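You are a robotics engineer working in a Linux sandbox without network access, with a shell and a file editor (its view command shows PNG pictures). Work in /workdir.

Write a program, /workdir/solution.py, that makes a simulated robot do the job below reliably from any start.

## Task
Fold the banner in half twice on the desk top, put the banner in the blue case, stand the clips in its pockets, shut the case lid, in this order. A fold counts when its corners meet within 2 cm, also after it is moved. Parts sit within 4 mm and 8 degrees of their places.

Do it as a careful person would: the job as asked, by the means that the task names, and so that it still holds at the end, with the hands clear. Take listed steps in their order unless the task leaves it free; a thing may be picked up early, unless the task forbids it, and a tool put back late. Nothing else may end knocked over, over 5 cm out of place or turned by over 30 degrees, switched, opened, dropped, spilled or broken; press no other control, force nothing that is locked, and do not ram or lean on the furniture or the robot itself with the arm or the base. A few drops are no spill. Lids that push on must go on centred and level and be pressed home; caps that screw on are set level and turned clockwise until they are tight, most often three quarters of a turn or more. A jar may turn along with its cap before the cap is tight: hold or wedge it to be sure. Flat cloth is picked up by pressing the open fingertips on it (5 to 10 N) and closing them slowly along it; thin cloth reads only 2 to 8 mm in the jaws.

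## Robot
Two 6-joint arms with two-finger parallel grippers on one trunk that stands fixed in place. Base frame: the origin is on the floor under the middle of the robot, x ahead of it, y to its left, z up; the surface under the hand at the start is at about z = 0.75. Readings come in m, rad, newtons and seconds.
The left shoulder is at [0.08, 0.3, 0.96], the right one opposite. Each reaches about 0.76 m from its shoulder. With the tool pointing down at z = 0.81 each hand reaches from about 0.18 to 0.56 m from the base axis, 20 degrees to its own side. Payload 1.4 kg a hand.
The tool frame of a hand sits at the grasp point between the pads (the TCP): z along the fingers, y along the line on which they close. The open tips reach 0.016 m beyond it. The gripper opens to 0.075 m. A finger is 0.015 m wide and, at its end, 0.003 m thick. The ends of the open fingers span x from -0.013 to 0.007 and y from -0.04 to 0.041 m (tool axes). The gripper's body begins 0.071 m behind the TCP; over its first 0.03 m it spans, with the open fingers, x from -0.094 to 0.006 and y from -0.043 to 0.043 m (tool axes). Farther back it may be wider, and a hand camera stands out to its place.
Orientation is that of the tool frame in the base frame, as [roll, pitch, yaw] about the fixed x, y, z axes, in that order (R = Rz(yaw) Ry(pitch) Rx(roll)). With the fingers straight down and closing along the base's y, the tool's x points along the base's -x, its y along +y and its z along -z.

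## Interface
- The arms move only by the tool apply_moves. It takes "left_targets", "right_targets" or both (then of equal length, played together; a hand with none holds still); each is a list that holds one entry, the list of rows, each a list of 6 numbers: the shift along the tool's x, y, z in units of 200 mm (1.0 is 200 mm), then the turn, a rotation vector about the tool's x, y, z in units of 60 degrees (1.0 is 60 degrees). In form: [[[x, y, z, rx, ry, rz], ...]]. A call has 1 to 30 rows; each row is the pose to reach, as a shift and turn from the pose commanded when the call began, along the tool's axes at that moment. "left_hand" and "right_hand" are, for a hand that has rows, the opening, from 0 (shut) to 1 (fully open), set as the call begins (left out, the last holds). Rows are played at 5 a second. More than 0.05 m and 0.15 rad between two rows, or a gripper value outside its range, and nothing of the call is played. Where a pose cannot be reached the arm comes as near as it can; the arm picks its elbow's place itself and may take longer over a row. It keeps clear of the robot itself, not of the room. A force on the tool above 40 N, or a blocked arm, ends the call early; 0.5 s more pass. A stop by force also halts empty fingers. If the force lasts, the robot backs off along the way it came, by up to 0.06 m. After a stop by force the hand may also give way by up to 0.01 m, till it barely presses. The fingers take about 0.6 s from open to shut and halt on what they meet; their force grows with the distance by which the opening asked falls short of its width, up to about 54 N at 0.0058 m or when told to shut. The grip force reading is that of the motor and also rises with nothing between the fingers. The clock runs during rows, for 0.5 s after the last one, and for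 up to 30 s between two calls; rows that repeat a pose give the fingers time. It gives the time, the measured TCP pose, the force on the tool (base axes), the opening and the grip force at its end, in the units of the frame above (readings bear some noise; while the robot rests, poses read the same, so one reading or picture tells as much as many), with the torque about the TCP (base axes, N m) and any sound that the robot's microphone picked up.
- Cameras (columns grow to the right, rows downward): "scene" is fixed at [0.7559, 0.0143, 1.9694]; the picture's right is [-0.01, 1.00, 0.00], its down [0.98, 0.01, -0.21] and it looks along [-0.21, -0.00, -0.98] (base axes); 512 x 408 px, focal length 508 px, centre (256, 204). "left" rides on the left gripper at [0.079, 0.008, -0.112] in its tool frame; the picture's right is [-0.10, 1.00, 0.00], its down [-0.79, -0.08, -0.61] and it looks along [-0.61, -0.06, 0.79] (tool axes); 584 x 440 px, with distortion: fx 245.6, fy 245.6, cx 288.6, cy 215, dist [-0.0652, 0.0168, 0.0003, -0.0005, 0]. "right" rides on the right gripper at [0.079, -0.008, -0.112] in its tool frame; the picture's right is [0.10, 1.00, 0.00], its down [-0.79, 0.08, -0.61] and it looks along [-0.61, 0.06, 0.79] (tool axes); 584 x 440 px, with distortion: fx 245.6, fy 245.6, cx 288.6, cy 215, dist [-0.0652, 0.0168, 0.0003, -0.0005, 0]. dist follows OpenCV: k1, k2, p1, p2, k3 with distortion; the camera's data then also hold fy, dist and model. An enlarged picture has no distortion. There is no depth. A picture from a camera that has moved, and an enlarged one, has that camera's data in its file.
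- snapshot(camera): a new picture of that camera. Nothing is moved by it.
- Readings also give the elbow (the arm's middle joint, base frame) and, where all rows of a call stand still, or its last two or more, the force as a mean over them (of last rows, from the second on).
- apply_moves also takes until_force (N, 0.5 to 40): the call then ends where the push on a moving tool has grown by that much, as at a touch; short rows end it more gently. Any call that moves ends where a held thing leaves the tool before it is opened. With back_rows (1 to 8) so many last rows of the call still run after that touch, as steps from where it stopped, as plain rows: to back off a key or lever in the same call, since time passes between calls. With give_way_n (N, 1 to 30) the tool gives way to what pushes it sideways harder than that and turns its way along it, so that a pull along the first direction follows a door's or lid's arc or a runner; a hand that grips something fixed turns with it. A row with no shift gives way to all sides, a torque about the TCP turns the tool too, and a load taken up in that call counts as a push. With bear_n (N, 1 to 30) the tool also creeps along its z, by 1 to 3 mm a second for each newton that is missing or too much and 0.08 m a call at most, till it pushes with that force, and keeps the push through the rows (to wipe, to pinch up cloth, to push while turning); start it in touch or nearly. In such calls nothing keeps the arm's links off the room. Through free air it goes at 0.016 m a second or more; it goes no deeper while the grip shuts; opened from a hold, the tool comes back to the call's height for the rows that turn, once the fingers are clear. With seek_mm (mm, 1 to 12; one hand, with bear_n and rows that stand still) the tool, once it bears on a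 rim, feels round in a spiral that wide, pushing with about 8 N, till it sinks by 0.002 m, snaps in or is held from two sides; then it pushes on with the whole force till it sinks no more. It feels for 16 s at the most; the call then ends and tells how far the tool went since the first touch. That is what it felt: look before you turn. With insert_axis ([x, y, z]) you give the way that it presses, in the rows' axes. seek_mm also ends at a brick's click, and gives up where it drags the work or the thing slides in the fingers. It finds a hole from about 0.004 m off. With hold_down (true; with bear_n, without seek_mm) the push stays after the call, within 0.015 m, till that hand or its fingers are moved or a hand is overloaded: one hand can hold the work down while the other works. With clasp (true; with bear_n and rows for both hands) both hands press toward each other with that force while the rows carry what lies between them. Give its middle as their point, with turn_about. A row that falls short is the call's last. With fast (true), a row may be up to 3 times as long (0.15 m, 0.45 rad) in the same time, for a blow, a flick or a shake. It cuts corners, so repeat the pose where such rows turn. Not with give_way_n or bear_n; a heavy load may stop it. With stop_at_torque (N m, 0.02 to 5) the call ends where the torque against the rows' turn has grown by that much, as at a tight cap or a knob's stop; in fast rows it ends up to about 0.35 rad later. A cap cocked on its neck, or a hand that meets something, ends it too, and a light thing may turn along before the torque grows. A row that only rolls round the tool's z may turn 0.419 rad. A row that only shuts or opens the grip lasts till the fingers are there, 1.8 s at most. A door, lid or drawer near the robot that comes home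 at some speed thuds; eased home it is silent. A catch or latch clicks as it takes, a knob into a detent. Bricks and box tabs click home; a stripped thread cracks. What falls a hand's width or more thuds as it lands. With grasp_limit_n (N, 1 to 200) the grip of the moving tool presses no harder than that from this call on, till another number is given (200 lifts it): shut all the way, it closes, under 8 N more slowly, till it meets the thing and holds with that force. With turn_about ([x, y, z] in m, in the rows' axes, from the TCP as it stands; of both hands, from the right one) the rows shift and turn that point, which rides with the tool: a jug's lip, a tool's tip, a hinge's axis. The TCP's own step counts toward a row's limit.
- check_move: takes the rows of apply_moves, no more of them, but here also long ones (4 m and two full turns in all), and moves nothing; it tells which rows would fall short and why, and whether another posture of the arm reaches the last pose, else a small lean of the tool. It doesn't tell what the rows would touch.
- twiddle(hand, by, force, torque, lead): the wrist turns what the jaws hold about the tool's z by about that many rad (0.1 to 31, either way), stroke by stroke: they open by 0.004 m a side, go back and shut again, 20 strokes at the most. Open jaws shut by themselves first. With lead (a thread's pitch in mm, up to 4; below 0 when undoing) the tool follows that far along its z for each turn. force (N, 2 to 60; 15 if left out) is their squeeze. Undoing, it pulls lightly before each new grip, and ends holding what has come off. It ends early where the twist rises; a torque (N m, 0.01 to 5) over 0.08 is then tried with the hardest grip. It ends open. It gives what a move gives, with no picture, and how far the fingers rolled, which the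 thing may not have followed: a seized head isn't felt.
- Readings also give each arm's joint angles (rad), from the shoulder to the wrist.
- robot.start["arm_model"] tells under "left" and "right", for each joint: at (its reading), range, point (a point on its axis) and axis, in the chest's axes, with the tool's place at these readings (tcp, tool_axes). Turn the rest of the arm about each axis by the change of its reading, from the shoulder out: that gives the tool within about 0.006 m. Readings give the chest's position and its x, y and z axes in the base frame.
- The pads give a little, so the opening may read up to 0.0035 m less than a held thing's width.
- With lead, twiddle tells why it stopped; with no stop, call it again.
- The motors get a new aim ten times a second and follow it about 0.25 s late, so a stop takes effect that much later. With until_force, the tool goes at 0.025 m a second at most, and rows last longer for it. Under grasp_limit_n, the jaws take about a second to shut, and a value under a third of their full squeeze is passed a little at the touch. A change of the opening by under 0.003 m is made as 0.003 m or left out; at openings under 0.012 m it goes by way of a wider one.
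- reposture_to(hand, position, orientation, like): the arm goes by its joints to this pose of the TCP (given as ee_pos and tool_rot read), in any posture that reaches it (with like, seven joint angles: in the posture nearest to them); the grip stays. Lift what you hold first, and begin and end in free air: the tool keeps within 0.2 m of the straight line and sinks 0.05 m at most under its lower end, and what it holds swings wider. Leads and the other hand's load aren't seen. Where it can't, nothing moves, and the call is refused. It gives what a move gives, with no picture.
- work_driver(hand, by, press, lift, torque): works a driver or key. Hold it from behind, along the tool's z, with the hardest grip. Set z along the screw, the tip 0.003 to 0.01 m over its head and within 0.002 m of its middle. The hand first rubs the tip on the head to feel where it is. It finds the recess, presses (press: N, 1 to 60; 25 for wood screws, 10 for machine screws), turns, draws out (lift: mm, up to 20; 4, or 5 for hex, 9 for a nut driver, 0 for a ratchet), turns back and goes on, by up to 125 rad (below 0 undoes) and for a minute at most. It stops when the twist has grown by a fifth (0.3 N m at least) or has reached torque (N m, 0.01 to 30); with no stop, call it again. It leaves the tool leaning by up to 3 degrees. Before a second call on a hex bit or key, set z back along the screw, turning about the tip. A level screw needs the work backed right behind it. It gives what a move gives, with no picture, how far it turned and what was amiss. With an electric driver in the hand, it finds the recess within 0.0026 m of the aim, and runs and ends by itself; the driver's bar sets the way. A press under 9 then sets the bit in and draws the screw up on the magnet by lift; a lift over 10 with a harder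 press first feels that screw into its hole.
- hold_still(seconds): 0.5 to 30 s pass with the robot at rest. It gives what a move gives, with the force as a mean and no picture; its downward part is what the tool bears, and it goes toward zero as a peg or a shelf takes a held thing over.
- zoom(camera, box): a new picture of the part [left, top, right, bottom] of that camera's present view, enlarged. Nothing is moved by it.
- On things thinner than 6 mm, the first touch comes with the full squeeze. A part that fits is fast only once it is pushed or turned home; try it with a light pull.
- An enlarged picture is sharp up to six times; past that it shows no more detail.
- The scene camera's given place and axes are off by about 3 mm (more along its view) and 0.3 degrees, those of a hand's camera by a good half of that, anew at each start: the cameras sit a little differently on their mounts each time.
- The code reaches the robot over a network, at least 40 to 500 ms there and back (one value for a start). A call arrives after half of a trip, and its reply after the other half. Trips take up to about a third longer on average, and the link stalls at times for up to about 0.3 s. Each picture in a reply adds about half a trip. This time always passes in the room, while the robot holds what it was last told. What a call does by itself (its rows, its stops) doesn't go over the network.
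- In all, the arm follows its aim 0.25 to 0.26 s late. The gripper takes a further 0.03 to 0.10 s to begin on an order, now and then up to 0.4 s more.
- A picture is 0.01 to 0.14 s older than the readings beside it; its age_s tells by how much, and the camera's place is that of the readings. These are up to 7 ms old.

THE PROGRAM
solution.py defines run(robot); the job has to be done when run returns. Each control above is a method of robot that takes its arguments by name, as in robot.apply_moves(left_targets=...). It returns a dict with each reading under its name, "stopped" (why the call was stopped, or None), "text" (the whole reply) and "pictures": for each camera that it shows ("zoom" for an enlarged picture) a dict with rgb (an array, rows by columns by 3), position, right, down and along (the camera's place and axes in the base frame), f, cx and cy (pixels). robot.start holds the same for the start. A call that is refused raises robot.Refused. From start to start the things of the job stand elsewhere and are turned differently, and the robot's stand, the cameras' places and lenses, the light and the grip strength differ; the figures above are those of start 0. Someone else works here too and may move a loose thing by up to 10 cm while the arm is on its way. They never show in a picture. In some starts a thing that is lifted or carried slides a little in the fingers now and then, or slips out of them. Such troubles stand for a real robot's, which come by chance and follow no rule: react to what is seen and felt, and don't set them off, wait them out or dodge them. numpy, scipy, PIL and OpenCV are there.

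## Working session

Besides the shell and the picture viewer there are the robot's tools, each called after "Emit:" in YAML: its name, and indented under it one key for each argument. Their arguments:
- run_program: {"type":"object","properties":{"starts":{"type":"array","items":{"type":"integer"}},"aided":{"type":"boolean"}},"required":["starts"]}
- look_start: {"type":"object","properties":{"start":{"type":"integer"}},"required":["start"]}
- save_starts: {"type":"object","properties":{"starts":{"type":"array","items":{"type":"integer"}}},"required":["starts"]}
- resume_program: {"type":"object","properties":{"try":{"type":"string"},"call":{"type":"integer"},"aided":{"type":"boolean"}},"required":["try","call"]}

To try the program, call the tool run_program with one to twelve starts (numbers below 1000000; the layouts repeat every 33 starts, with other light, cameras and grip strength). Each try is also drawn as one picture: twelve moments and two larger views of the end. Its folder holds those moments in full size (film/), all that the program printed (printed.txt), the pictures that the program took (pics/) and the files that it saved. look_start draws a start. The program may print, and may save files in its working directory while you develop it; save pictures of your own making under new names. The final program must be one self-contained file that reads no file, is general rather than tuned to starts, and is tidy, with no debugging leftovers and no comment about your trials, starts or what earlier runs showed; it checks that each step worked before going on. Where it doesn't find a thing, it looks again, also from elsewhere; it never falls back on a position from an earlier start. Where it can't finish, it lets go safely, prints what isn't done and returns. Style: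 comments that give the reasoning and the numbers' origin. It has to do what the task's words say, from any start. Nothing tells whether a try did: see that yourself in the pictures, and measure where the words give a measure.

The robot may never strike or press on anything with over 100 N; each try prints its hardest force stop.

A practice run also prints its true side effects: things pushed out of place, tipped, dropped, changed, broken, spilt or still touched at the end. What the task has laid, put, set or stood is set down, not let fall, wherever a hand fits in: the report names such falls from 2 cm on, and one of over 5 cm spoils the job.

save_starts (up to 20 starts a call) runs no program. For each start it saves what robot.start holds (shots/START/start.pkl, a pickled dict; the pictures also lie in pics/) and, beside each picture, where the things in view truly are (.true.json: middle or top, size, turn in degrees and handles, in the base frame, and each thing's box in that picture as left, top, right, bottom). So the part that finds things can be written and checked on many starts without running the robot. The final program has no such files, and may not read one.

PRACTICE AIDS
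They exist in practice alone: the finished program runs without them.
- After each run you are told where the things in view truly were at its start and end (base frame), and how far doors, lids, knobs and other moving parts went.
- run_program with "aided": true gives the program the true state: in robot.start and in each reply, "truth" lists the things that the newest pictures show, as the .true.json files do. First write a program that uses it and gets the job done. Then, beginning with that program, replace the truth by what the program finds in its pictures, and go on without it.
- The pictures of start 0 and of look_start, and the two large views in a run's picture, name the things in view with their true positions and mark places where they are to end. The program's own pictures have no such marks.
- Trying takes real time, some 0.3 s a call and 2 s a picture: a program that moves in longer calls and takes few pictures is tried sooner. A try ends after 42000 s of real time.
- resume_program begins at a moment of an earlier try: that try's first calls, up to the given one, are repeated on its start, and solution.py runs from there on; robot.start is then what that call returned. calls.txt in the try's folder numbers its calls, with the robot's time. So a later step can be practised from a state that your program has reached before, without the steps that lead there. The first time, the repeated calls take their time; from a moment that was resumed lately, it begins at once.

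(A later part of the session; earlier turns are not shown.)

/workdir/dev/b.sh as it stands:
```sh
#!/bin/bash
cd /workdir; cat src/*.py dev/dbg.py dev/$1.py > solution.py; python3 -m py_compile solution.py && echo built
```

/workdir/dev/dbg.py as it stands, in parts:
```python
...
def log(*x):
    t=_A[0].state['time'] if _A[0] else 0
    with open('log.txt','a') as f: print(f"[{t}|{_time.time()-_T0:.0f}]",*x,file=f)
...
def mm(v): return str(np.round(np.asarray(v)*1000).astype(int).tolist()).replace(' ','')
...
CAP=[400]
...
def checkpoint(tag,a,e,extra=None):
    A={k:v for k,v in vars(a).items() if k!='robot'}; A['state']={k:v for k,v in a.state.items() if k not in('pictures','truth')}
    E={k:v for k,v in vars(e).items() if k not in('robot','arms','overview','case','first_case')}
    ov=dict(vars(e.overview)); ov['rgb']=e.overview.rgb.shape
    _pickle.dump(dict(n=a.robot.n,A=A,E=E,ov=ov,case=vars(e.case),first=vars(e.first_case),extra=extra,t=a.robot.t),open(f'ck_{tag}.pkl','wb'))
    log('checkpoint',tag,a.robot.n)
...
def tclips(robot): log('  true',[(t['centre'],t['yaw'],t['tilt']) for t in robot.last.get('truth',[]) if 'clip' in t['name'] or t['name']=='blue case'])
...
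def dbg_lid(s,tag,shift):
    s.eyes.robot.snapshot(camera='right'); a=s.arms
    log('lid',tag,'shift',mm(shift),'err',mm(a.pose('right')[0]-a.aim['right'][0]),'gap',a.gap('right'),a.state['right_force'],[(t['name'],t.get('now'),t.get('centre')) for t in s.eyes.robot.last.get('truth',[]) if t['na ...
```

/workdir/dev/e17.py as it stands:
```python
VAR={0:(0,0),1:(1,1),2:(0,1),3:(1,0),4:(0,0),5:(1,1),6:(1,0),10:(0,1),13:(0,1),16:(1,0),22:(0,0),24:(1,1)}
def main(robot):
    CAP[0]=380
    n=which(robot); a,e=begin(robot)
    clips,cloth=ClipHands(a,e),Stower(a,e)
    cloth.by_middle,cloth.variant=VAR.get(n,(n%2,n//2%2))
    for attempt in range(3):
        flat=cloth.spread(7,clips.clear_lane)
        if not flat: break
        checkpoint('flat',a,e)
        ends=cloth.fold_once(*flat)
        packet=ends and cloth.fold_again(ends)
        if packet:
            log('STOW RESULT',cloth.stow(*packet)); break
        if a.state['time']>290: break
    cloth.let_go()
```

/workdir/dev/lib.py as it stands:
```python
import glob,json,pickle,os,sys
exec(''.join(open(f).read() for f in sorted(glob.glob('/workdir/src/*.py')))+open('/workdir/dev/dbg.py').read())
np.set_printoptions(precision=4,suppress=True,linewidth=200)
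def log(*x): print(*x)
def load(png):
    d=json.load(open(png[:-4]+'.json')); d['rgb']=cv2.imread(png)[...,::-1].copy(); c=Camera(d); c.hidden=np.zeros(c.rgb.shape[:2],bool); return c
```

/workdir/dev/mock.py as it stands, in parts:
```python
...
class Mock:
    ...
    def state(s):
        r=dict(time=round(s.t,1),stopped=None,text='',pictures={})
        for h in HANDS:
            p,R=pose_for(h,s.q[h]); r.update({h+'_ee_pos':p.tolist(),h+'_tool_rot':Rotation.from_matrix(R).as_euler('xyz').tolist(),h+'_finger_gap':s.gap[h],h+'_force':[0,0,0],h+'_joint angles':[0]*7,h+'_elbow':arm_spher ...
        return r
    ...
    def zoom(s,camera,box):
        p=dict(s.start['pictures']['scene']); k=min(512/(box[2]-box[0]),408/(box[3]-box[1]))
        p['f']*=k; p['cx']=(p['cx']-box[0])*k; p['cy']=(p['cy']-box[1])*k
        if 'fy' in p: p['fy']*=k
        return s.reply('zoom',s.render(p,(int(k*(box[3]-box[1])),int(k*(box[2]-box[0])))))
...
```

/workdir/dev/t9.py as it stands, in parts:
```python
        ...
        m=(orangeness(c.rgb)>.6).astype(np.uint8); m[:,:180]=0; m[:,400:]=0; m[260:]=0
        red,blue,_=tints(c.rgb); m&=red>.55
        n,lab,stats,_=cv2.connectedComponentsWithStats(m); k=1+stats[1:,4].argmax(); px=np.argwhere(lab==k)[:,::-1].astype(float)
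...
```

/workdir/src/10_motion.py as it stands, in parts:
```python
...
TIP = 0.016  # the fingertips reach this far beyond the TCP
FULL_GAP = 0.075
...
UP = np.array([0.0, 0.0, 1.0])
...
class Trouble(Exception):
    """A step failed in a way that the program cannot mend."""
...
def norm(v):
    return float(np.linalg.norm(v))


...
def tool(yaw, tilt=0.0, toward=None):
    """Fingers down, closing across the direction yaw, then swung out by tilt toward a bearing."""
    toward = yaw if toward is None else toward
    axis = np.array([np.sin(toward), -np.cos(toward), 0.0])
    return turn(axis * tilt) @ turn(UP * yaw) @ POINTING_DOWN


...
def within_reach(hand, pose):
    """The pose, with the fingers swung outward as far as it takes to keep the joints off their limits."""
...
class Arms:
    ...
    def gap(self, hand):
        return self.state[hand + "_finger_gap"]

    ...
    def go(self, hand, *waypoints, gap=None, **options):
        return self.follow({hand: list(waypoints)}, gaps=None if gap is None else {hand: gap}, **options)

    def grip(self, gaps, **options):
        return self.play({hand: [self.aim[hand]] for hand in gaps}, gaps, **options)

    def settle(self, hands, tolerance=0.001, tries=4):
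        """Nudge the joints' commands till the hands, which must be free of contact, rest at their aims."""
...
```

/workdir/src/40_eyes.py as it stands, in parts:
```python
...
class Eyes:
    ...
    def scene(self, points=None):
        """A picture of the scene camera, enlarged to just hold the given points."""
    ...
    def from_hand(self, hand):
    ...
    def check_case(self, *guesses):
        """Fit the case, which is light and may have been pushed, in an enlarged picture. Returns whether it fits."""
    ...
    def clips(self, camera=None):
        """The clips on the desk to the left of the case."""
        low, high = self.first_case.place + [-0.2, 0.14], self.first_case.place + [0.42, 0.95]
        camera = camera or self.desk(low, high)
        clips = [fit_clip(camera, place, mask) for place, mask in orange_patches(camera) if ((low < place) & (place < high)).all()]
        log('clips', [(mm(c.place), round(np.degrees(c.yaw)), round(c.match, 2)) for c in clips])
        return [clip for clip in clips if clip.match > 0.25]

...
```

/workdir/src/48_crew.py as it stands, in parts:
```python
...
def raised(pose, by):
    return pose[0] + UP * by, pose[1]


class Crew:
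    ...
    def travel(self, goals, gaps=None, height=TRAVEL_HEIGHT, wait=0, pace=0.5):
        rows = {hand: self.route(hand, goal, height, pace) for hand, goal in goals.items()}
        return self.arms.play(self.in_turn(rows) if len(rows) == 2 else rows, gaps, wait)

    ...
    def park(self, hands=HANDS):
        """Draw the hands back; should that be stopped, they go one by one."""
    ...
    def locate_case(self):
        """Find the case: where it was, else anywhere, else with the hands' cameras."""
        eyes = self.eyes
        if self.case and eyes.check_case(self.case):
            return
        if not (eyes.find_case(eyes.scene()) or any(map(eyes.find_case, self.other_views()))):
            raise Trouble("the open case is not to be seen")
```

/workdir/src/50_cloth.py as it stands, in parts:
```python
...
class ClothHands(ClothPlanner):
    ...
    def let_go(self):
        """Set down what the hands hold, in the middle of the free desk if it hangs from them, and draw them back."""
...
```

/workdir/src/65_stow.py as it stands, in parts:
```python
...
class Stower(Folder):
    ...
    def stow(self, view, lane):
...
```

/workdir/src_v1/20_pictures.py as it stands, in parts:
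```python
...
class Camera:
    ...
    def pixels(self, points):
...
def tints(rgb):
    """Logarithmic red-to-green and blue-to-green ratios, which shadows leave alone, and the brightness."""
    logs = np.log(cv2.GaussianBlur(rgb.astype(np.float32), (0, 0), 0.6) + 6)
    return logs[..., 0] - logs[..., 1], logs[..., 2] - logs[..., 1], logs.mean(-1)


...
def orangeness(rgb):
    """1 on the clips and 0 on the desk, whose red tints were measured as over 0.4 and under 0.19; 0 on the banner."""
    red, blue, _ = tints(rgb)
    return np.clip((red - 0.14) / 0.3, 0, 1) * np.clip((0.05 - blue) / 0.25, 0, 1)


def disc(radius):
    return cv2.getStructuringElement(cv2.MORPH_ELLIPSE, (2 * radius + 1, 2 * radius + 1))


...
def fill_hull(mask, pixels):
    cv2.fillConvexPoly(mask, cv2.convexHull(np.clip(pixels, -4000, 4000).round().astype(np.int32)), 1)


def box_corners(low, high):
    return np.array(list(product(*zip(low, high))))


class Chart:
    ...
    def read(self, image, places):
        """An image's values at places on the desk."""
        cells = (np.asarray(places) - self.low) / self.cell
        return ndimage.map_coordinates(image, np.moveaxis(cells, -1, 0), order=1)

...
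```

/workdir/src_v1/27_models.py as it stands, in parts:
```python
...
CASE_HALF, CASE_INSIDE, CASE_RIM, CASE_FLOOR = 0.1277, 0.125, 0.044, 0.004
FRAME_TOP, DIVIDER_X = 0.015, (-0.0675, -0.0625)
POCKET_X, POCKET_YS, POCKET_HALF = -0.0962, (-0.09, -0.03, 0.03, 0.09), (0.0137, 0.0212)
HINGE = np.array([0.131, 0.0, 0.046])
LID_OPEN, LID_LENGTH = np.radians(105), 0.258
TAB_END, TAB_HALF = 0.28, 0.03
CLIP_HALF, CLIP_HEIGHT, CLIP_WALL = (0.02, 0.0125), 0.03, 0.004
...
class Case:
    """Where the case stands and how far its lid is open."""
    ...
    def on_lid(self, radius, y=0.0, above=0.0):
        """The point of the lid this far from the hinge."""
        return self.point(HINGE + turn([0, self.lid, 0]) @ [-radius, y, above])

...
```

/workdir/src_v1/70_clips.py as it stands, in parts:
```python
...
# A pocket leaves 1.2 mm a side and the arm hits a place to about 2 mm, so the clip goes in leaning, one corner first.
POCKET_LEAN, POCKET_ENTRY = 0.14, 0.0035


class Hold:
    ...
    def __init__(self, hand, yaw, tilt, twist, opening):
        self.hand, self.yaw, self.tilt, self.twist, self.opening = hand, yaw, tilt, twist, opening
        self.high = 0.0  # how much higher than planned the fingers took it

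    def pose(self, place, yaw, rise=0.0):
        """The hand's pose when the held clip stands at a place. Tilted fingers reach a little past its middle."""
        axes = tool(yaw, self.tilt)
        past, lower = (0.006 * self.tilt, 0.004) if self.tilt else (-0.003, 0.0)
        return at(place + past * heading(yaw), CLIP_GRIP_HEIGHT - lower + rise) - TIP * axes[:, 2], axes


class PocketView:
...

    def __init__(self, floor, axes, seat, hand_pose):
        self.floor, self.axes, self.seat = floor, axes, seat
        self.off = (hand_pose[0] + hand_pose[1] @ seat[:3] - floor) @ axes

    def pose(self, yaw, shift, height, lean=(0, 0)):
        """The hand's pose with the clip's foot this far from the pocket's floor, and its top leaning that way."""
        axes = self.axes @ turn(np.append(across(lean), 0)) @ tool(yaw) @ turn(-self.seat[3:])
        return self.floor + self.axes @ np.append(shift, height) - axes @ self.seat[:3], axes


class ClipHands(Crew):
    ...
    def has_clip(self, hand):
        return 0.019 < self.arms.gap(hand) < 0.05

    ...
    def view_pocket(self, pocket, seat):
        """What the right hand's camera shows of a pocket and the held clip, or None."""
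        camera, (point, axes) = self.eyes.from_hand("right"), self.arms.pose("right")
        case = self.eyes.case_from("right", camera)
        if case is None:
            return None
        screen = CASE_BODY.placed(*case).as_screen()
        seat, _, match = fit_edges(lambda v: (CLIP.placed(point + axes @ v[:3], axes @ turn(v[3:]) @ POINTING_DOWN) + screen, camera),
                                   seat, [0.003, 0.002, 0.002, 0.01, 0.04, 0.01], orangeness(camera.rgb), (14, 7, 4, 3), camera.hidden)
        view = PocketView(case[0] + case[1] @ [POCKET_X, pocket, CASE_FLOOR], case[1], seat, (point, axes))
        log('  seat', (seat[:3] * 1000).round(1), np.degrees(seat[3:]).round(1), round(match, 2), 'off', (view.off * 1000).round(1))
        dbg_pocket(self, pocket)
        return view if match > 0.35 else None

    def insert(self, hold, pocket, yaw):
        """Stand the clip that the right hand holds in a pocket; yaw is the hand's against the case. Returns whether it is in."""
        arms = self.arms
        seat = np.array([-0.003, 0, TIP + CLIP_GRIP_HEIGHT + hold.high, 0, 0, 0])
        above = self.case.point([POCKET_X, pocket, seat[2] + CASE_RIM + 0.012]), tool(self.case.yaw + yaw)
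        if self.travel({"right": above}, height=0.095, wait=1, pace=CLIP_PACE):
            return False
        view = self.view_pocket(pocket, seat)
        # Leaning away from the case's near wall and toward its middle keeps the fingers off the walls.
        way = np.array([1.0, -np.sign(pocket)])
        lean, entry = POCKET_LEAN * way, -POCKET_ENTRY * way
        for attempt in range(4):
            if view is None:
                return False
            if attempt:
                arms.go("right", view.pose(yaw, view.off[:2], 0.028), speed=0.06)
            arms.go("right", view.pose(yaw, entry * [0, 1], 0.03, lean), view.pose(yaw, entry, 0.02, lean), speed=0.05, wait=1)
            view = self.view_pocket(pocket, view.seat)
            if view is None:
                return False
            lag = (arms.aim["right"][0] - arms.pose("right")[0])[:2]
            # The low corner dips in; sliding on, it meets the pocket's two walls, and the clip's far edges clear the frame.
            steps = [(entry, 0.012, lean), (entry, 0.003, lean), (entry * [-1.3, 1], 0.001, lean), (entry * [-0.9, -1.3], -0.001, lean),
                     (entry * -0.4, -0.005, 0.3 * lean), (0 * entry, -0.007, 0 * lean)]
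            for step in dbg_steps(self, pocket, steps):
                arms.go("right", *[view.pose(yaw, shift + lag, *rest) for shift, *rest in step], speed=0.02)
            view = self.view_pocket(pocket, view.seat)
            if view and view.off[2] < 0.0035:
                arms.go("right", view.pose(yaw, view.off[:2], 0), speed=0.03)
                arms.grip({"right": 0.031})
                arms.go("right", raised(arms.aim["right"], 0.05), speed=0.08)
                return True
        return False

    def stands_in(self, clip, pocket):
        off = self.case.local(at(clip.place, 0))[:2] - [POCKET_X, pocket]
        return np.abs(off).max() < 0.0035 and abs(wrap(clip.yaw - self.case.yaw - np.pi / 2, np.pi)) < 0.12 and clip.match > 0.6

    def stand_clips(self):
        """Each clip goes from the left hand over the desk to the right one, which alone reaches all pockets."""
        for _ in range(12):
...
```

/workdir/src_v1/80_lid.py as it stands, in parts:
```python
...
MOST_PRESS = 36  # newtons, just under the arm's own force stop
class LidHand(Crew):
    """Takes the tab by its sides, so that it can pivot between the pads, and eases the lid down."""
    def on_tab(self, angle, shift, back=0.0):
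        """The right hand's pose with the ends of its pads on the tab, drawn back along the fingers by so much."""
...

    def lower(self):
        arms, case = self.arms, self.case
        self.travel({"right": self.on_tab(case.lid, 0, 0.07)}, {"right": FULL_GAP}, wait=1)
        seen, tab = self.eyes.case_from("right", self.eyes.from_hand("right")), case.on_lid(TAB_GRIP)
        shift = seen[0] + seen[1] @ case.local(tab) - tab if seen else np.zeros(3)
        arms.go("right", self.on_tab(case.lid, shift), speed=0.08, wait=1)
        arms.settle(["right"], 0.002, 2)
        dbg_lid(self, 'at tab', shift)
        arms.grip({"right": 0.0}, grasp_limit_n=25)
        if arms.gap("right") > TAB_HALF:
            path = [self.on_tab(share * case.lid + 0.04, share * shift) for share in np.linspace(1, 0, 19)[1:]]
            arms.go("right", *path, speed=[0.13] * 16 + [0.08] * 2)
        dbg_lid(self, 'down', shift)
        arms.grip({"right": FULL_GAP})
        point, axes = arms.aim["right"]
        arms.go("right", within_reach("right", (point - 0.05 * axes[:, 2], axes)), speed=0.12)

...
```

```bash
cd /workdir && sed -i 's/m&=red>.55/m\&=(red-blue>1.05)/' dev/t9.py && python3 dev/t9.py 2>&1 | cut -c1-220; cat src/25_fitting.py
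```

```text
start0 ['y -10.6 end [-5,78] h 18 tool [589,-307,1112]', 'y 1.0 end [1,17] h 17 tool [636,-316,1075]'] ['0.0598'] ['[1,-3,4] err [2,-1,16]']
start1 ['y -18.7 end [-4,83] h 16 tool [585,-302,1112]', 'y 7.8 end [10,-19] h 16 tool [639,-328,1057]'] ['0.0'] ['[0,-1,3] err [4,-11,-2]']
start10 ['y -7.0 end [-12,80] h 17 tool [624,-260,1110]', 'y 5.7 end [15,27] h 17 tool [681,-271,1096]'] ['0.0'] ['[2,-2,5] err [0,-3,24]']
start13 ['y -12.9 end [-16,89] h 15 tool [573,-107,1097]', 'y 1.7 end [-3,14] h 16 tool [636,-119,1063]'] ['0.0598'] ['[0,-4,3] err [2,0,3]']
start15 ['y -1.1 end [-21,83] h 15 tool [579,-168,1086]', 'y 0.7 end [-13,12] h 15 tool [639,-169,1050]'] ['0.0151'] ['[3,4,3] err [3,1,2]']
start16 ['y 0.1 end [-28,62] h 18 tool [579,-527,1129]', 'y -70.5 end [-41,216] h 28 tool [605,-521,984]'] ['0.0'] ['[0,0,0] err [0,0,0]']
start2 ['y -12.9 end [-15,79] h 15 tool [540,-258,1102]', 'y 22.2 end [-158,214] h 38 tool [581,-271,1057]'] ['0.0602'] ['[-1,-6,2] err [-4,0,-1]']
start20 ['y -7.3 end [-7,80] h 17 tool [582,-210,1104]', 'y -3.0 end [-8,5] h 17 tool [636,-213,1054]'] ['0.0361'] ['[-2,3,2] err [3,0,-2]']
start22 ['y -8.5 end [-11,84] h 16 tool [622,-211,1092]', 'y 1.8 end [-8,8] h 16 tool [684,-219,1054]'] ['0.032'] ['[1,-2,2] err [0,1,-1]']
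start24 ['y -13.6 end [8,91] h 20 tool [540,-160,1097]', 'y -0.6 end [-14,20] h 17 tool [588,-166,1059]'] ['0.0211'] ['[0,0,0] err [2,0,8]']
start4 ['y -0.6 end [-18,82] h 16 tool [620,-463,1086]', 'y 5.4 end [-9,9] h 16 tool [684,-465,1058]'] ['0.0365'] ['[1,1,3] err [1,-1,-1]']
start5 ['y -4.5 end [-18,74] h 16 tool [623,-462,1091]', 'y 6.6 end [-11,9] h 16 tool [678,-468,1068]'] ['0.036'] ['[0,-4,5] err [-3,1,-4]']
# ---------------------------------------------------------------------------------------------
# Fitting box models to pictures
# ---------------------------------------------------------------------------------------------


class Solid:
    """A thing made of boxes, each either in the thing's colour (paint 1) or not (paint 0)."""

    def __init__(self, middles, axes, halves, paints, counts):
        self.middles, self.axes, self.halves, self.paints, self.counts = middles, axes, halves, paints, counts

    @classmethod
    def of(cls, boxes, spacing):
        """From (low corner, high corner, paint) triples; edges are sampled about every spacing metres."""
        low, high, paints = (np.array(column, float) for column in zip(*boxes))
        halves = (high - low) / 2
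        counts = np.round(2 * halves / spacing).astype(int)
        return cls((low + high) / 2, np.tile(np.eye(3), (len(boxes), 1, 1)), halves, paints, counts)

    def placed(self, origin, axes):
        return Solid(origin + self.middles @ axes.T, axes @ self.axes, self.halves, self.paints, self.counts)

    def as_screen(self):
        """This solid as something that only hides others."""
        return Solid(self.middles, self.axes, self.halves, 0 * self.paints, 0 * self.counts)

    def __add__(self, other):
        return Solid(*(np.concatenate([mine, theirs]) for mine, theirs in zip(vars(self).values(), vars(other).values())))

    def edges(self):
        """Points along all edges, and the edges' directions."""
        box, along, spots = edge_pattern(self.counts.tobytes())
        points = self.middles[box] + np.einsum("nij,nj->ni", self.axes[box], spots * self.halves[box])
        return points, self.axes[box, :, along]

    def trace(self, origin, rays):
        """The paint that each ray meets first, and after how many ray lengths."""
        starts = np.einsum("bi,bij->bj", origin - self.middles, self.axes)
        paint, depth = np.zeros(len(rays)), np.full(len(rays), np.inf)
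        for start, axes, half, own in zip(starts, self.axes, self.halves, self.paints):
            slowness = 1 / (rays @ axes + 1e-12)
            middle, spread = -start * slowness, half * np.abs(slowness)
            enter, leave = (middle - spread).max(1), (middle + spread).min(1)
            hit = (enter < leave) & (enter > 0) & (enter < depth)
            paint[hit], depth[hit] = own, enter[hit]
        return paint, depth


@lru_cache(maxsize=None)
def edge_pattern(counts):
    """For each sample on the edges of boxes: its box, the axis of its edge and its place in half sizes."""
    rows = []
    for box, count in enumerate(np.frombuffer(counts, int).reshape(-1, 3)):
        for along, first, second in product(range(3), (-1, 1), (-1, 1)):
            for share in (np.arange(count[along]) + 0.5) / max(count[along], 1):
                rows.append([box, along, *np.roll([2 * share - 1, first, second], along)])
    rows = np.array(rows)
    return rows[:, 0].astype(int), rows[:, 1].astype(int), rows[:, 2:]


def look_up(image, pixels):
    pixels = pixels.astype(np.float32)
    return cv2.remap(image, pixels[..., 0], pixels[..., 1], cv2.INTER_CUBIC, borderMode=cv2.BORDER_REPLICATE)


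class EdgeMatch:
    """Where the colour edges of a solid show in a picture, searched across the places where they are expected."""

    def __init__(self, solid, camera, colour, reach, hidden=None):
        points, directions = solid.edges()
        pixels = camera.pixels(points)
        normals = camera.pixels(points + 1e-3 * directions) - pixels
        normals = normals[:, ::-1] * [-1, 1] / (np.linalg.norm(normals, axis=1, keepdims=True) + 1e-9)
        inside = ((pixels > 3) & (pixels < np.array(colour.shape[::-1]) - 4)).all(1)
        inside &= (points - camera.position) @ camera.axes[:, 2] > 0.03
        if hidden is not None:
            inside &= look_up(hidden.astype(np.float32), pixels[None])[0] < 0.5
        index = np.flatnonzero(inside)
        index = index[solid.trace(camera.position, points[index] - camera.position)[1] > 0.998]
        self.index, self.expected = index[:0], 0
        if len(index) == 0:
            return
        sides = [solid.trace(camera.position, camera.rays(pixels[index] + step * normals[index]))[0] for step in (0.2, -0.2)]
        rise = sides[0] - sides[1]
        index, normals = index[rise != 0], (normals[index] * rise[:, None])[rise != 0]
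        self.expected = len(index)
        if len(index) == 0:
            return
        # Of the steps toward the thing's colour, the nearest clear one is taken.
        steps = np.arange(-reach - 1.5, reach + 1.6, 0.5)
        profile = look_up(colour, pixels[index, None] + steps[None, :, None] * normals[:, None])
        gain, steps = profile[:, 6:] - profile[:, :-6], steps[3:-3]
        best = (gain * (1 - 0.5 * np.abs(steps) / reach)).argmax(1)
        spots = pixels[index] + steps[best, None] * normals
        # Blur mixes the two sides' colours linearly, so their shares give the edge to a fraction of a pixel.
        steps = np.arange(-2.5, 2.6, 0.5)
        mix = look_up(camera.rgb.astype(np.float32), spots[:, None] + steps[None, :, None] * normals[:, None])
        contrast = mix[:, -1] - mix[:, 0]
        share = np.einsum("nsc,nc->ns", mix - mix[:, :1], contrast) / ((contrast**2).sum(1, keepdims=True) + 1)
        spots += (2.5 - 0.5 * (np.clip(share, 0, 1).sum(1) - 0.5))[:, None] * normals
        clear = gain[np.arange(len(best)), best] > 0.35
        if hidden is not None:
            clear &= look_up(hidden.astype(np.float32), spots[None])[0] < 0.5
        self.index, self.spots, self.normals = index[clear], spots[clear], normals[clear]

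    def misfit(self, points, camera):
        if len(self.index) == 0:
            return np.zeros(0)
        return ((camera.pixels(points[self.index]) - self.spots) * self.normals).sum(1)


def fit_edges(build, guess, spread, colour, reaches, hidden=None):
    """Adjust numbers till the (solid, camera) pair that build makes of them fits the edges in the picture.

    spread tells how far off each guess may be. Returns the numbers, their covariance,
    and the share of the expected edges that were found in their place.
    """
    guess, spread = np.array(guess, float), np.array(spread, float)
    change = np.zeros(len(guess))

    def misfit(change):
        solid, camera = build(guess + change * spread)
        return match.misfit(solid.edges()[0], camera)

    for reach in reaches:
        match = EdgeMatch(*build(guess + change * spread), colour, reach, hidden)
        best = least_squares(lambda c: np.append(misfit(c), 0.5 * c), change, loss="cauchy",
                             f_scale=max(0.5, reach / 5), max_nfev=10)
        change = best.x
    # Neighbouring edge points err alike, so each counts as if it were off by two pixels.
    covariance = np.linalg.inv(best.jac.T @ best.jac / 2**2 + np.eye(len(guess))) * np.outer(spread, spread)
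    return guess + change * spread, covariance, (np.abs(misfit(change)) < 1.5).sum() / max(match.expected, 12)
```

```bash
cd /workdir && python3 - <<'E'
s=open('src/70_clips.py').read()
s=s.replace('''POCKET_LEAN, POCKET_ENTRY = 0.14, 0.0035
''','''# Across and along the pocket: the lean, how far from the far walls the corner enters, how far past them the hand aims.
POCKET_LEAN, POCKET_ENTRY, POCKET_OVER = np.array([0.2, 0.16]), 0.005, np.array([0.007, 0.01])
POCKET_PRESS = 0.003  # the hand aims this far under what the clip rides on
''')
a=s.index("        # Leaning away from the case's near wall"); b=s.index("    def stands_in")
s=s[:a]+'''        # Leaning away from the case's near wall and toward its middle keeps the fingers off the walls.
        way, half = np.array([1.0, -np.sign(pocket)]), np.array(CLIP_HALF[::-1])
        lean, entry, over = POCKET_LEAN * way, -POCKET_ENTRY * way, POCKET_OVER * way
        # The foot's heights at which the low corner is on the floor, level with the frame, and the high edges rest on the frame.
        down = half @ POCKET_LEAN
        level = down + FRAME_TOP - CASE_FLOOR
        deep, shallow = np.sort(level - (half + POCKET_HALF - POCKET_ENTRY) * POCKET_LEAN)
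        # The low corner dips in; sliding on, it meets the pocket's two walls, and the high edges slip off the frame.
        steps = [(entry, shallow, lean), ([over[0], entry[1]], deep, lean), (over * [0.7, 1], deep - 0.002, lean),
                 (0.0012 * way, down, lean), (0 * way, 0, 0 * lean)]
        for attempt in range(4):
            if view is None:
                return False
            if attempt:
                arms.go("right", view.pose(yaw, [0, 0], level + 0.015), speed=0.06)
            arms.go("right", view.pose(yaw, entry, level + 0.012, lean), view.pose(yaw, entry, level + 0.005, lean), speed=0.04, wait=1)
            view = self.view_pocket(pocket, view.seat)
            if view is None:
                return False
            lag = arms.aim["right"][0] - arms.pose("right")[0]
            for shift, height, leaning in steps:
                point, axes = view.pose(yaw, shift, height - POCKET_PRESS, leaning)
                if arms.go("right", (point + lag, axes), speed=0.025):
                    break
            log('  in', mm(view.foot(arms.pose("right"))), arms.state['right_force'])
            if self.has_clip("right") and view.foot(arms.pose("right"))[2] < 0.004:
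                arms.grip({"right": 0.031})
                arms.go("right", raised(arms.aim["right"], 0.05), speed=0.08)
                return True
        return False

'''+s[b:]
s=s.replace('''    def __init__(self, floor, axes, seat, hand_pose):
        self.floor, self.axes, self.seat = floor, axes, seat
        self.off = (hand_pose[0] + hand_pose[1] @ seat[:3] - floor) @ axes
''','''    def __init__(self, floor, axes, seat):
        self.floor, self.axes, self.seat = floor, axes, seat

    def foot(self, pose):
        """Where the clip's foot is against the pocket's floor when the hand has this pose."""
        return (pose[0] + pose[1] @ self.seat[:3] - self.floor) @ self.axes
''')
s=s.replace("case[1], seat, (point, axes))","case[1], seat)").replace("'off', (view.off * 1000).round(1))","'off', mm(view.foot((point, axes))))")
s=s.replace('''        view = self.view_pocket(pocket, seat)
''','''        view = self.view_pocket(pocket, seat)
''')
open('src/70_clips.py','w').write(s)

s=open('src/80_lid.py').read()
a=s.index("    def lower(self):")
s=s[:a]+'''    def tab_in(self, camera, angle):
        """The shift from its expected place at which a picture shows the tab's end, with the lid at this angle; or None."""
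        case, near = Case(*self.case.place, self.case.yaw, angle), np.zeros(camera.rgb.shape[:2], np.uint8)
        corners = product((LID_LENGTH - 0.015, TAB_END + 0.03), (-2 * TAB_HALF, 2 * TAB_HALF))
        fill_hull(near, camera.pixels([case.on_lid(*corner) for corner in corners]))
        red, blue, _ = tints(camera.rgb)
        # Brown furniture is nearly as red as the tab, but has much more blue.
        orange = cv2.morphologyEx(near * (red - blue > 1.05) * ~camera.hidden, cv2.MORPH_OPEN, disc(1))
        if orange.sum() < 50:
            return None
        hinge = case.on_lid(0)
        outward_, sideways, normal = (case.on_lid(*step) - hinge for step in np.eye(3))
        rays = camera.rays(np.argwhere(orange)[:, ::-1])
        points = camera.position - hinge + rays * ((hinge - camera.position) @ normal / (rays @ normal))[:, None]
        sides, end = np.percentile(points @ sideways, [1, 99]), np.percentile(points @ outward_, 98)
        log('tab', mm(sides), mm(end))
        return sides.mean() * sideways + (end - TAB_END) * outward_ if abs(np.ptp(sides) - 2 * TAB_HALF) < 0.012 else None

    def take_tab(self):
        """The open fingers leave 7 mm on each side of the tab, so the hand comes to rest and looks twice on its way in.

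        Returns the tab's shift if the fingers have it, else None.
        """
        arms, lid, shift = self.arms, self.case.lid, np.zeros(3)
        self.travel({"right": self.on_tab(lid, shift, 0.07)}, {"right": FULL_GAP}, wait=3)
        for back in (0.035, 0.03):
            shift = self.tab_in(self.eyes.from_hand("right"), lid)
            if shift is None:
                return None
            arms.go("right", self.on_tab(lid, shift, back), speed=0.08, wait=1)
            arms.settle(["right"], 0.0015, 3)
        stopped = arms.go("right", self.on_tab(lid, shift), speed=0.05, wait=1)
        dbg_lid(self, 'at tab', shift)
        if not stopped and norm(arms.pose("right")[0] - arms.aim["right"][0]) < 0.009:
            arms.grip({"right": 0.0}, grasp_limit_n=25)
        return shift if TAB_HALF < arms.gap("right") < 2 * TAB_HALF + 0.006 else None

    def lower(self):
        arms, shift = self.arms, self.take_tab()
        if shift is not None:
            path = [self.on_tab(share * self.case.lid + 0.04, share * shift) for share in np.linspace(1, 0, 19)[1:]]
            arms.go("right", *path, speed=[0.13] * 16 + [0.08] * 2)
            dbg_lid(self, 'down', shift)
        arms.grip({"right": FULL_GAP})
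        point, axes = arms.aim["right"]
        arms.go("right", within_reach("right", (point - 0.05 * axes[:, 2], axes)), speed=0.12)

    def press(self, shift):
        """Press the lid home, within the case's outline so that the case doesn't tip. Returns whether it is home."""
        arms, clicks = self.arms, self.arms.clicks
        spot, axes = self.case.point([0.015 - CASE_HALF, 0, HINGE[2] + 0.002 + TIP]) + shift, tool(self.case.yaw)
        self.travel({"right": (spot + UP * 0.04, axes)}, {"right": 0.0}, wait=2)
        for depth in np.arange(0, 0.1, 0.008):
            stopped = arms.go("right", (spot - UP * depth, axes), speed=0.03)
            log('lid press', mm(depth), mm(arms.pose("right")[0] - spot), arms.state['right_force'], arms.clicks)
            if stopped or arms.clicks > clicks or arms.state["right_force"][2] > MOST_PRESS - 5:
                break
        # Resting on its catch, the lid's edge stands 12 mm higher than when it is home.
        home = arms.clicks > clicks or arms.pose("right")[0][2] < spot[2] + 0.003
        arms.go("right", (spot + UP * 0.05, axes), speed=0.1)
        return home

    def lid_down(self):
        """The tab's shift if the lid is down, which it shows by lying before the case; else None."""
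        self.park()
        shift = self.tab_in(self.eyes.scene(self.case.point(box_corners([-0.2, -0.15, 0], [0.15, 0.15, 0.05]))), 0.0)
        # With the lid up, the clips show next to that place.
        return shift if shift is not None and norm(shift) < 0.02 else None

    def shut_lid(self):
        for _ in range(5):
            clicks, shift = self.arms.clicks, self.lid_down()
            if shift is None:
                guesses = [Case(*self.case.place, self.case.yaw, np.radians(angle)) for angle in (85, 95, 105)]
                if not self.eyes.check_case(*guesses):
                    self.locate_case()
                self.lower()
                shift = self.lid_down()
            if shift is not None:
                self.case.lid = 0.0
                if (self.arms.clicks > clicks or self.press(shift)) and self.lid_down() is not None:
                    return
        raise Trouble("the lid would not shut")
'''
s=s.replace("outward_","radial")
open('src/80_lid.py','w').write(s)
E
ls runs/021_start0/pics | tail -8; python3 dev/ps.py 021_start0,021_start1 4 400 '^(103|120|127|16[5-9]|18[0-9])_zoom'
```

```text
110_right.json
110_right.png
116_right.json
116_right.png
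120_zoom.json
120_zoom.png
127_zoom.json
127_zoom.png
6
```

View /workdir/v/a.png

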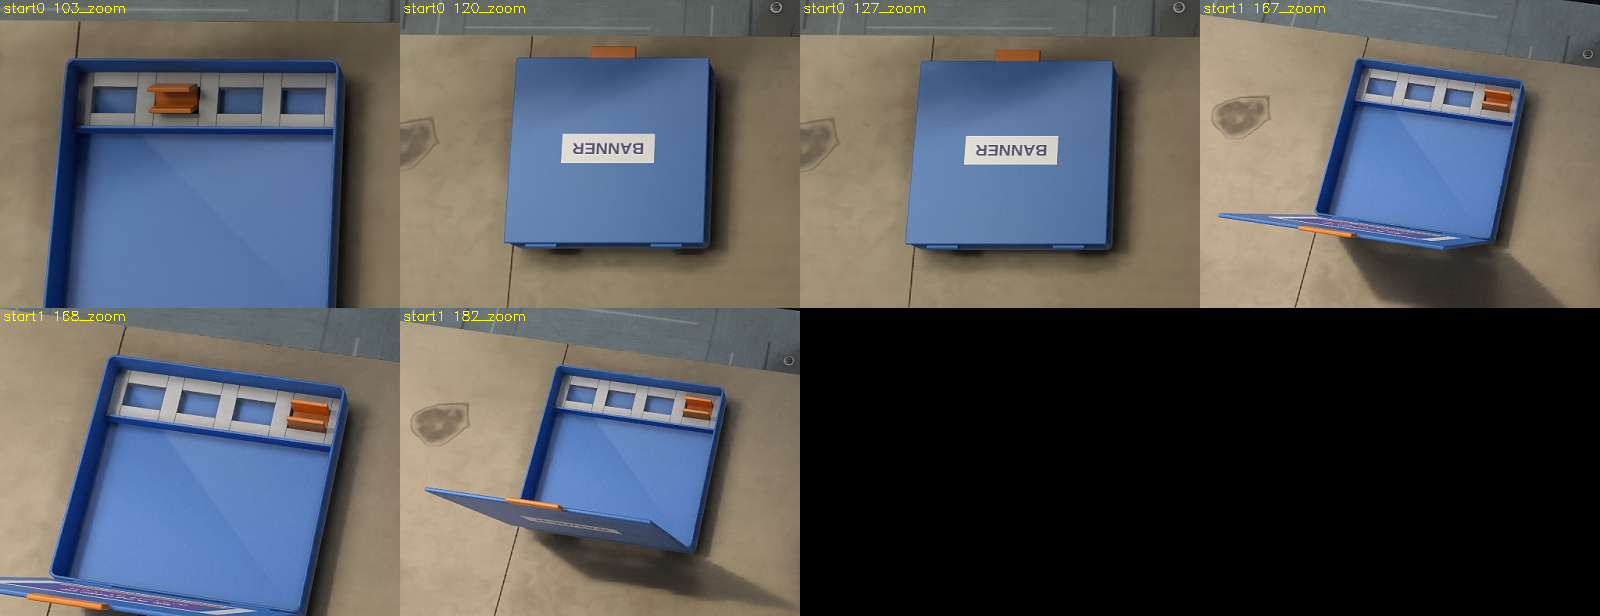

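```bash
cd /workdir && python3 - <<'E'
s=open('src/80_lid.py').read()
s=s.replace('''        # Brown furniture is nearly as red as the tab, but has much more blue.
        orange = cv2.morphologyEx(near * (red - blue > 1.05) * ~camera.hidden, cv2.MORPH_OPEN, disc(1))
''','''        # Red over blue measures 0.9 to 1.7 on the tab, as it shines, and up to 0.65 on the desk and brown furniture.
        warmth = near * ~camera.hidden * (red - blue)
        orange = cv2.morphologyEx((warmth > max(0.65, 0.65 * warmth.max())).astype(np.uint8), cv2.MORPH_OPEN, disc(1))
''')
open('src/80_lid.py','w').write(s)
E
cat > dev/t9.py <<'E'
exec(open('/workdir/dev/lib.py').read())
import re
def log(*x): out.append(' '.join(map(str,x)))
class E: pass
for r in sorted(glob.glob('runs/021_*')):
    L=open(r+'/log.txt').read(); m=re.search(r"lid at tab.*'blue case', None, \[([-\d.]+), ([-\d.]+)",L)
    e=E(); e.case=Case(float(m[1]),float(m[2]),0); s=LidHand(None,e); out=[]
    al=sorted(glob.glob(r+'/pics/*.json'),key=lambda f:int(os.path.basename(f).split('_')[0])); al=[f for f in al if 'true' not in f]
    fs=[f for f in al if 'right' in os.path.basename(f) and json.load(open(f))['position'][2]>1.0 and json.load(open(f))['position'][0]>.33 and int(os.path.basename(f).split('_')[0])>18][:1]
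    for f in fs: x=s.tab_in(load(f[:-4]+'png'),LID_OPEN); out.append(x is not None and mm(x))
    z=[f for f in al if 'zoom' in os.path.basename(f)]
    for f in z[-1:]+z[-4:-3]:
        c=load(f[:-4]+'png'); x=s.tab_in(c,0); red,blue,_=tints(c.rgb); out.append((x is not None and mm(x),round(float(np.percentile(red-blue,99.9)),2),round(float(np.percentile(red-blue,80)),2)))
    print(r[9:],*out)
E
python3 dev/t9.py
```

```text
start0 tab [-32,24] 278 [0,-4,-2] tab [-36,23] 273 ('[7,-6,0]', 1.23, 0.32) (False, 1.51, 0.31)
start1 tab [-30,25] 275 [-1,-3,-5] (False, 1.91, 0.29) (False, 1.94, 0.29)
start10 tab [-30,27] 289 [2,-1,9] tab [-24,35] 276 ('[4,5,0]', 0.97, 0.37) (False, 1.3, 0.35)
start13 tab [-31,24] 273 [-2,-3,-7] tab [-31,29] 283 ('[-3,-1,0]', 1.07, 0.24) tab [-48,-12] 249 (False, 1.43, 0.23)
start15 tab [-34,20] 263 [-4,-7,-16] (False, 0.76, 0.26) (False, 1.14, 0.32)
start16 False tab [-26,33] 283 ('[-3,3,0]', 1.14, 0.37) (False, 1.34, 0.34)
start2 tab [-32,23] 270 [-3,-5,-9] (False, 0.68, 0.16) (False, 1.33, 0.14)
start20 tab [-31,25] 270 [-3,-3,-10] tab [-24,33] 275 ('[5,5,0]', 1.18, 0.31) (False, 1.71, 0.28)
start22 tab [-31,24] 268 [-3,-3,-11] tab [-30,30] 277 ('[3,0,0]', 1.08, 0.35) (False, 1.26, 0.35)
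start24 False tab [-30,28] 278 ('[2,-1,0]', 1.0, 0.35) (False, 1.16, 0.34)
start4 tab [-28,29] 274 [-1,1,-5] tab [-33,26] 272 ('[8,-4,0]', 1.21, 0.37) (False, 1.38, 0.36)
start5 tab [-32,25] 285 [1,-3,5] tab [-27,32] 274 ('[6,2,0]', 1.17, 0.29) (False, 1.57, 0.27)
```

```bash
cd /workdir && python3 - <<'E'
exec(open('/workdir/dev/lib.py').read())
ims=[]
for r in ('15','2','10'):
    z=sorted(glob.glob(f'runs/021_start{r}/pics/*zoom.png'),key=lambda f:int(os.path.basename(f).split('_')[0]))[-1]
    c=load(z); red,blue,_=tints(c.rgb); ims.append(cv2.resize(cv2.imread(z),(400,320)))
    k=np.unravel_index(cv2.blur(red,(7,7)).argmax(),red.shape); print(c.rgb[k],red[k],blue[k],orangeness(c.rgb)[k])
for r in ('16','24'):
    f=[f for f in sorted(glob.glob(f'runs/021_start{r}/pics/*right.json'),key=lambda f:int(os.path.basename(f).split('_')[0])) if json.load(open(f))['position'][2]>1.0 and json.load(open(f))['position'][0]>.33 and int(os.path.basename(f).split('_')[0])>18][0]
    ims.append(cv2.resize(cv2.imread(f[:-4]+'png'),(400,320)))
cv2.imwrite('v/a.png',np.hstack(ims))
E
```

```text
[194 130  89] 0.39365578 -0.37233448 0.84551924
[178 121  87] 0.37308073 -0.3163824 0.77693576
[215 136  75] 0.44408083 -0.5612154 1.0
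```

View /workdir/v/a.png

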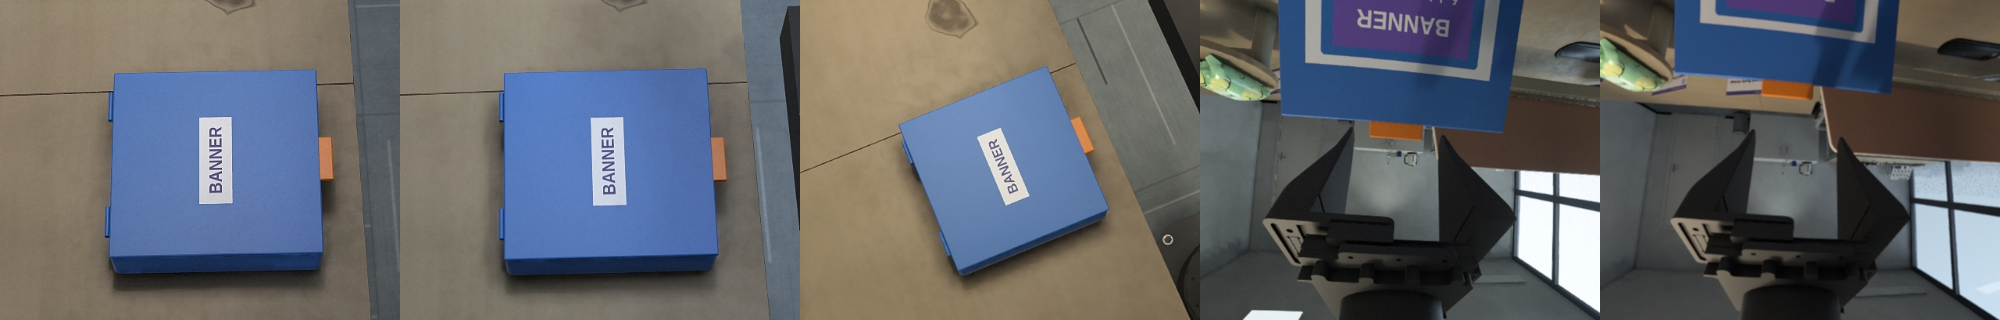

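```bash
cd /workdir && python3 - <<'E'
s=open('src/80_lid.py').read()
s=s.replace('''        # Red over blue measures 0.9 to 1.7 on the tab, as it shines, and up to 0.65 on the desk and brown furniture.
        warmth = near * ~camera.hidden * (red - blue)
        orange = cv2.morphologyEx((warmth > max(0.65, 0.65 * warmth.max())).astype(np.uint8), cv2.MORPH_OPEN, disc(1))
        if orange.sum() < 50:
''','''        # Red over blue measures under 0.4 on the desk and, as it shines, 0.7 to 1.7 on the tab, which fills a sixth of this patch.
        near = (near > 0) & ~camera.hidden
        least = max(0.5, 0.7 * np.percentile(np.append((red - blue)[near], 0), 92))
        orange = cv2.morphologyEx((near & (red - blue > least)).astype(np.uint8), cv2.MORPH_OPEN, disc(1))
        if orange.sum() < 50:
''')
open('src/80_lid.py','w').write(s)
s=open('dev/e17.py').read()
s=s.replace("CAP[0]=380","CAP[0]=400").replace("            log('STOW RESULT',cloth.stow(*packet)); break","""            ok=cloth.stow(*packet); log('STOW RESULT',ok)
            if a.state['time']<310:
                CAP[0]=a.state['time']+250; cloth.let_go(); clips.stand_clips(); tclips(robot); checkpoint('clips',a,e); LidHand(a,e).shut_lid(); log('ALL DONE')
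            break""")
open('dev/e18.py','w').write(s)
E
python3 dev/t9.py; dev/b.sh e18; for n in 0 22; do (timeout 550 python3 dev/mock.py $n > /tmp/m$n.txt 2>&1 &) ; done; sleep 240; for n in 0 22; do grep -A200 "STOW RES" /tmp/m$n.txt | cut -c1-150 | tail -22; done
```

```text
start0 tab [-32,24] 279 [0,-4,-1] tab [-36,23] 273 ('[7,-6,0]', 1.23, 0.32) (False, 1.51, 0.31)
start1 tab [-30,25] 275 [-1,-3,-4] (False, 1.91, 0.29) (False, 1.94, 0.29)
start10 tab [-30,27] 289 [2,-1,9] tab [-25,35] 277 ('[3,5,0]', 0.97, 0.37) (False, 1.3, 0.35)
start13 tab [-31,24] 273 [-2,-3,-7] tab [-31,29] 284 ('[-4,-1,0]', 1.07, 0.24) tab [-49,-10] 249 (False, 1.43, 0.23)
start15 tab [-34,20] 263 [-4,-7,-16] tab [-21,40] 280 ('[0,9,0]', 0.76, 0.26) (False, 1.14, 0.32)
start16 False tab [-27,33] 284 ('[-4,3,0]', 1.14, 0.37) (False, 1.34, 0.34)
start2 tab [-33,24] 271 [-2,-4,-9] tab [-32,28] 270 ('[10,-2,0]', 0.68, 0.16) (False, 1.33, 0.14)
start20 tab [-31,25] 270 [-3,-3,-10] tab [-25,33] 276 ('[4,4,0]', 1.18, 0.31) (False, 1.71, 0.28)
start22 tab [-31,25] 268 [-3,-3,-11] tab [-30,30] 277 ('[3,0,0]', 1.08, 0.35) (False, 1.26, 0.35)
start24 tab [-37,60] 280 False tab [-31,29] 278 ('[2,-1,0]', 1.0, 0.35) (False, 1.16, 0.34)
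start4 tab [-28,29] 275 [-1,1,-5] tab [-33,26] 272 ('[8,-4,0]', 1.21, 0.37) (False, 1.38, 0.36)
start5 tab [-32,25] 285 [1,-3,5] tab [-27,32] 274 ('[6,2,0]', 1.17, 0.29) (False, 1.57, 0.27)
built
[441.7|52]   seat [-1.4  2.8 33.4] [-0.4 -0.1  0.3] 0.98 off [-3,5,23]
[441.7|52]     true [-3,5,8] 89 0 [] F [0, 0, 0]
[451.6|52]   in [-2,0,-5] [0, 0, 0]
[456.3|52] case [435,-315] [ -0.1 105. ] 0.85
[456.3|53] clips at case [('[-10,85]', 91, np.float64(1.0))]
[460.2|54] sight r [8,6] 90 foot 3 0.88
[462.8|54] pick r [337,-224] yaw 90 tilt 0 twist 0.0 off [3,1,2]
[463.7|54] gap 0.024
[469.6|54]   case from hand [0,0,0] [ 0.  0. -0.] 0.93
[469.6|54]   seat [-1.   2.8 33.1] [-0.2 -0.1  0.3] 0.96 off [4,0,55]
[469.6|54]     true [4,0,40] -90 0 [] F [0, 0, 0]
[473.1|55]   case from hand [0,0,0] [ 0.  -0.1 -0. ] 0.88
[473.1|55]   seat [-1.1  2.8 33.2] [-0.3 -0.   0.3] 0.96 off [-3,5,23]
[473.1|55]     true [-3,5,8] -91 0 [] F [0, 0, 0]
[483.0|55]   in [-2,0,-5] [0, 0, 0]
[487.7|55] case [435,-315] [ -0.  104.9] 0.85
[487.7|55] clips at case [('[-9,86]', 91, np.float64(1.0))]
[491.6|56] sight r [7,7] 90 foot 4 0.83
[494.2|56] pick r [337,-223] yaw 90 tilt 0 twist 0.0 off [3,1,2]
[495.1|56] gap 0.024
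[495.1|56] TIME UP

[444.8|60] case [485,-215] [ -0. 105.] 0.93
[444.8|60] clips at case [('[-2,-91]', 90, np.float64(0.85)), ('[-2,-31]', 89, np.float64(0.85)), ('[-12,14]', 91, np.float64(1.0))]
[448.7|61] sight r [10,-32] 92 foot 3 0.32
[452.2|61] case [485,-215] [ -0. 105.] 0.93
[452.2|62] clips at case [('[-2,-91]', 90, np.float64(0.85)), ('[-2,-31]', 89, np.float64(0.85)), ('[-12,14]', 91, np.float64(1.0))]
[456.1|62] sight r [10,-32] 92 foot 3 0.32
[459.6|63] case [485,-215] [ -0. 105.] 0.93
[459.6|63] clips at case [('[-2,-91]', 90, np.float64(0.85)), ('[-2,-31]', 89, np.float64(0.85)), ('[-12,14]', 91, np.float64(1.0))]
[463.5|64] sight r [10,-32] 92 foot 3 0.32
[467.0|64] case [485,-215] [ -0. 105.] 0.93
[467.0|65] clips at case [('[-2,-91]', 90, np.float64(0.85)), ('[-2,-31]', 89, np.float64(0.85)), ('[-12,14]', 91, np.float64(1.0))]
[470.9|65] sight r [10,-32] 92 foot 3 0.32
[474.4|66] case [485,-215] [ -0. 105.] 0.93
[474.4|66] clips at case [('[-2,-91]', 90, np.float64(0.85)), ('[-2,-31]', 89, np.float64(0.85)), ('[-12,14]', 91, np.float64(1.0))]
[478.3|67] sight r [10,-32] 92 foot 3 0.32
[478.3|67] Traceback (most recent call last):
  File "<string>", line 2338, in run
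  File "<string>", line 2455, in main
  File "<string>", line 2173, in stand_clips
Trouble: not all clips would go into the pockets
```

```bash
cd /workdir && grep -A200 "STOW RES" /tmp/m22.txt | cut -c1-150 | sed -n '28,50p'; grep -A200 "STOW RES" /tmp/m0.txt | cut -c1-150 | head -24
```

```text
[346.1|49] gap 0.024
[348.8|50]   case from hand [0,0,0] [0.  0.1 0. ] 0.88
[348.8|50]   seat [-2.6 -0.2 34.4] [0.5 0.1 0.2] 1.0 off [1,4,54]
[348.8|50]     true [1,4,39] -90 0 [] F [0, 0, 0]
[352.3|51]   case from hand [0,1,0] [-0.2  0.3  0.5] 0.85
[352.3|51]   seat [-2.6 -0.1 34.3] [0.6 0.2 0. ] 1.0 off [-3,-4,24]
[352.3|51]     true [-3,-5,8] -89 0 [] F [0, 0, 0]
[362.2|51]   in [-2,0,-6] [0, 0, 0]
[367.9|51] case [485,-215] [ -0. 105.] 0.89
[367.9|52] clips at case [('[-2,-91]', 90, np.float64(0.85)), ('[-2,-31]', 89, np.float64(0.85))]
[367.9|52] clips [('[496,569]', 31, np.float64(1.0)), ('[567,570]', 29, np.float64(1.0))]
[371.0|52] sight l [0,0] 32 foot 0 1.0
[373.8|52] pick l [496,569] yaw 32 tilt 0.1 twist 0.0 off [1,1,1]
[374.7|52] gap 0.024
[381.1|52] put l [360,-5] off [1,-1,-2] [0, 0, 0]
[390.1|52] sight r [2,1] 66 foot 0 0.99
[392.7|52] pick r [362,-4] yaw 66 tilt 0 twist 3.1 off [0,0,2]
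[393.6|52] gap 0.024
[396.1|53]   case from hand [0,0,0] [ 0.1  0.  -0. ] 0.93
[396.1|53]   seat [-2.8 -0.3 35.2] [ 0.1 -0.3 -0. ] 1.0 off [1,4,53]
[396.1|53]     true [1,4,38] -90 0 [] F [0, 0, 0]
[399.6|54]   case from hand [0,0,0] [-0.   0.1  0.1] 0.81
[399.6|54]   seat [-2.7 -0.3 34.9] [ 0.3 -0.3 -0. ] 1.0 off [-4,5,24]
[249.8|36] STOW RESULT True
[249.8|37] case [435,-315] [ -0.1 104.9] 0.83
[249.8|37] clips at case []
[249.8|37] clips [('[307,471]', 35, np.float64(1.0)), ('[387,471]', 28, np.float64(1.0)), ('[506,490]', 5, np.float64(1.0)), ('[576,470]', 19, np.floa
[252.9|37] sight l [-1,0] 35 foot 0 1.0
[255.7|37] pick l [307,471] yaw 35 tilt 0.0 twist 0.0 off [0,0,2]
[256.6|37] gap 0.024
[263.4|37] put l [310,35] off [1,-1,-3] [0, 0, 0]
[272.2|38] sight r [1,-1] 59 foot 0 1.0
[275.0|38] pick r [311,34] yaw 59 tilt 0 twist 3.1 off [0,0,2]
[275.9|38] gap 0.024
[281.2|38]   case from hand [0,0,0] [ 0.  -0.1 -0. ] 0.92
[281.2|38]   seat [-2.7 -0.4 34.6] [0.8 0.2 0.1] 1.0 off [1,-2,54]
[281.2|38]     true [1,-2,39] -90 0 [] F [0, 0, 0]
[284.7|39]   case from hand [0,0,0] [ 0.   0.  -0.1] 0.88
[284.7|39]   seat [-2.7 -0.3 34.6] [ 0.8  0.6 -0.1] 1.0 off [-3,5,24]
[284.7|39]     true [-3,5,9] -91 0 [] F [0, 0, 0]
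[294.6|39]   in [-2,0,-5] [0, 0, 0]
[299.3|39] case [435,-315] [ -0.  104.9] 0.85
[299.3|40] clips at case [('[-10,85]', 91, np.float64(1.0))]
[303.2|40] sight r [8,6] 90 foot 4 0.56
[305.8|40] pick r [337,-224] yaw 90 tilt 0 twist 0.0 off [3,1,2]
[306.7|40] gap 0.024
[312.6|41]   case from hand [0,0,0] [ 0.   0.1 -0. ] 0.93
```

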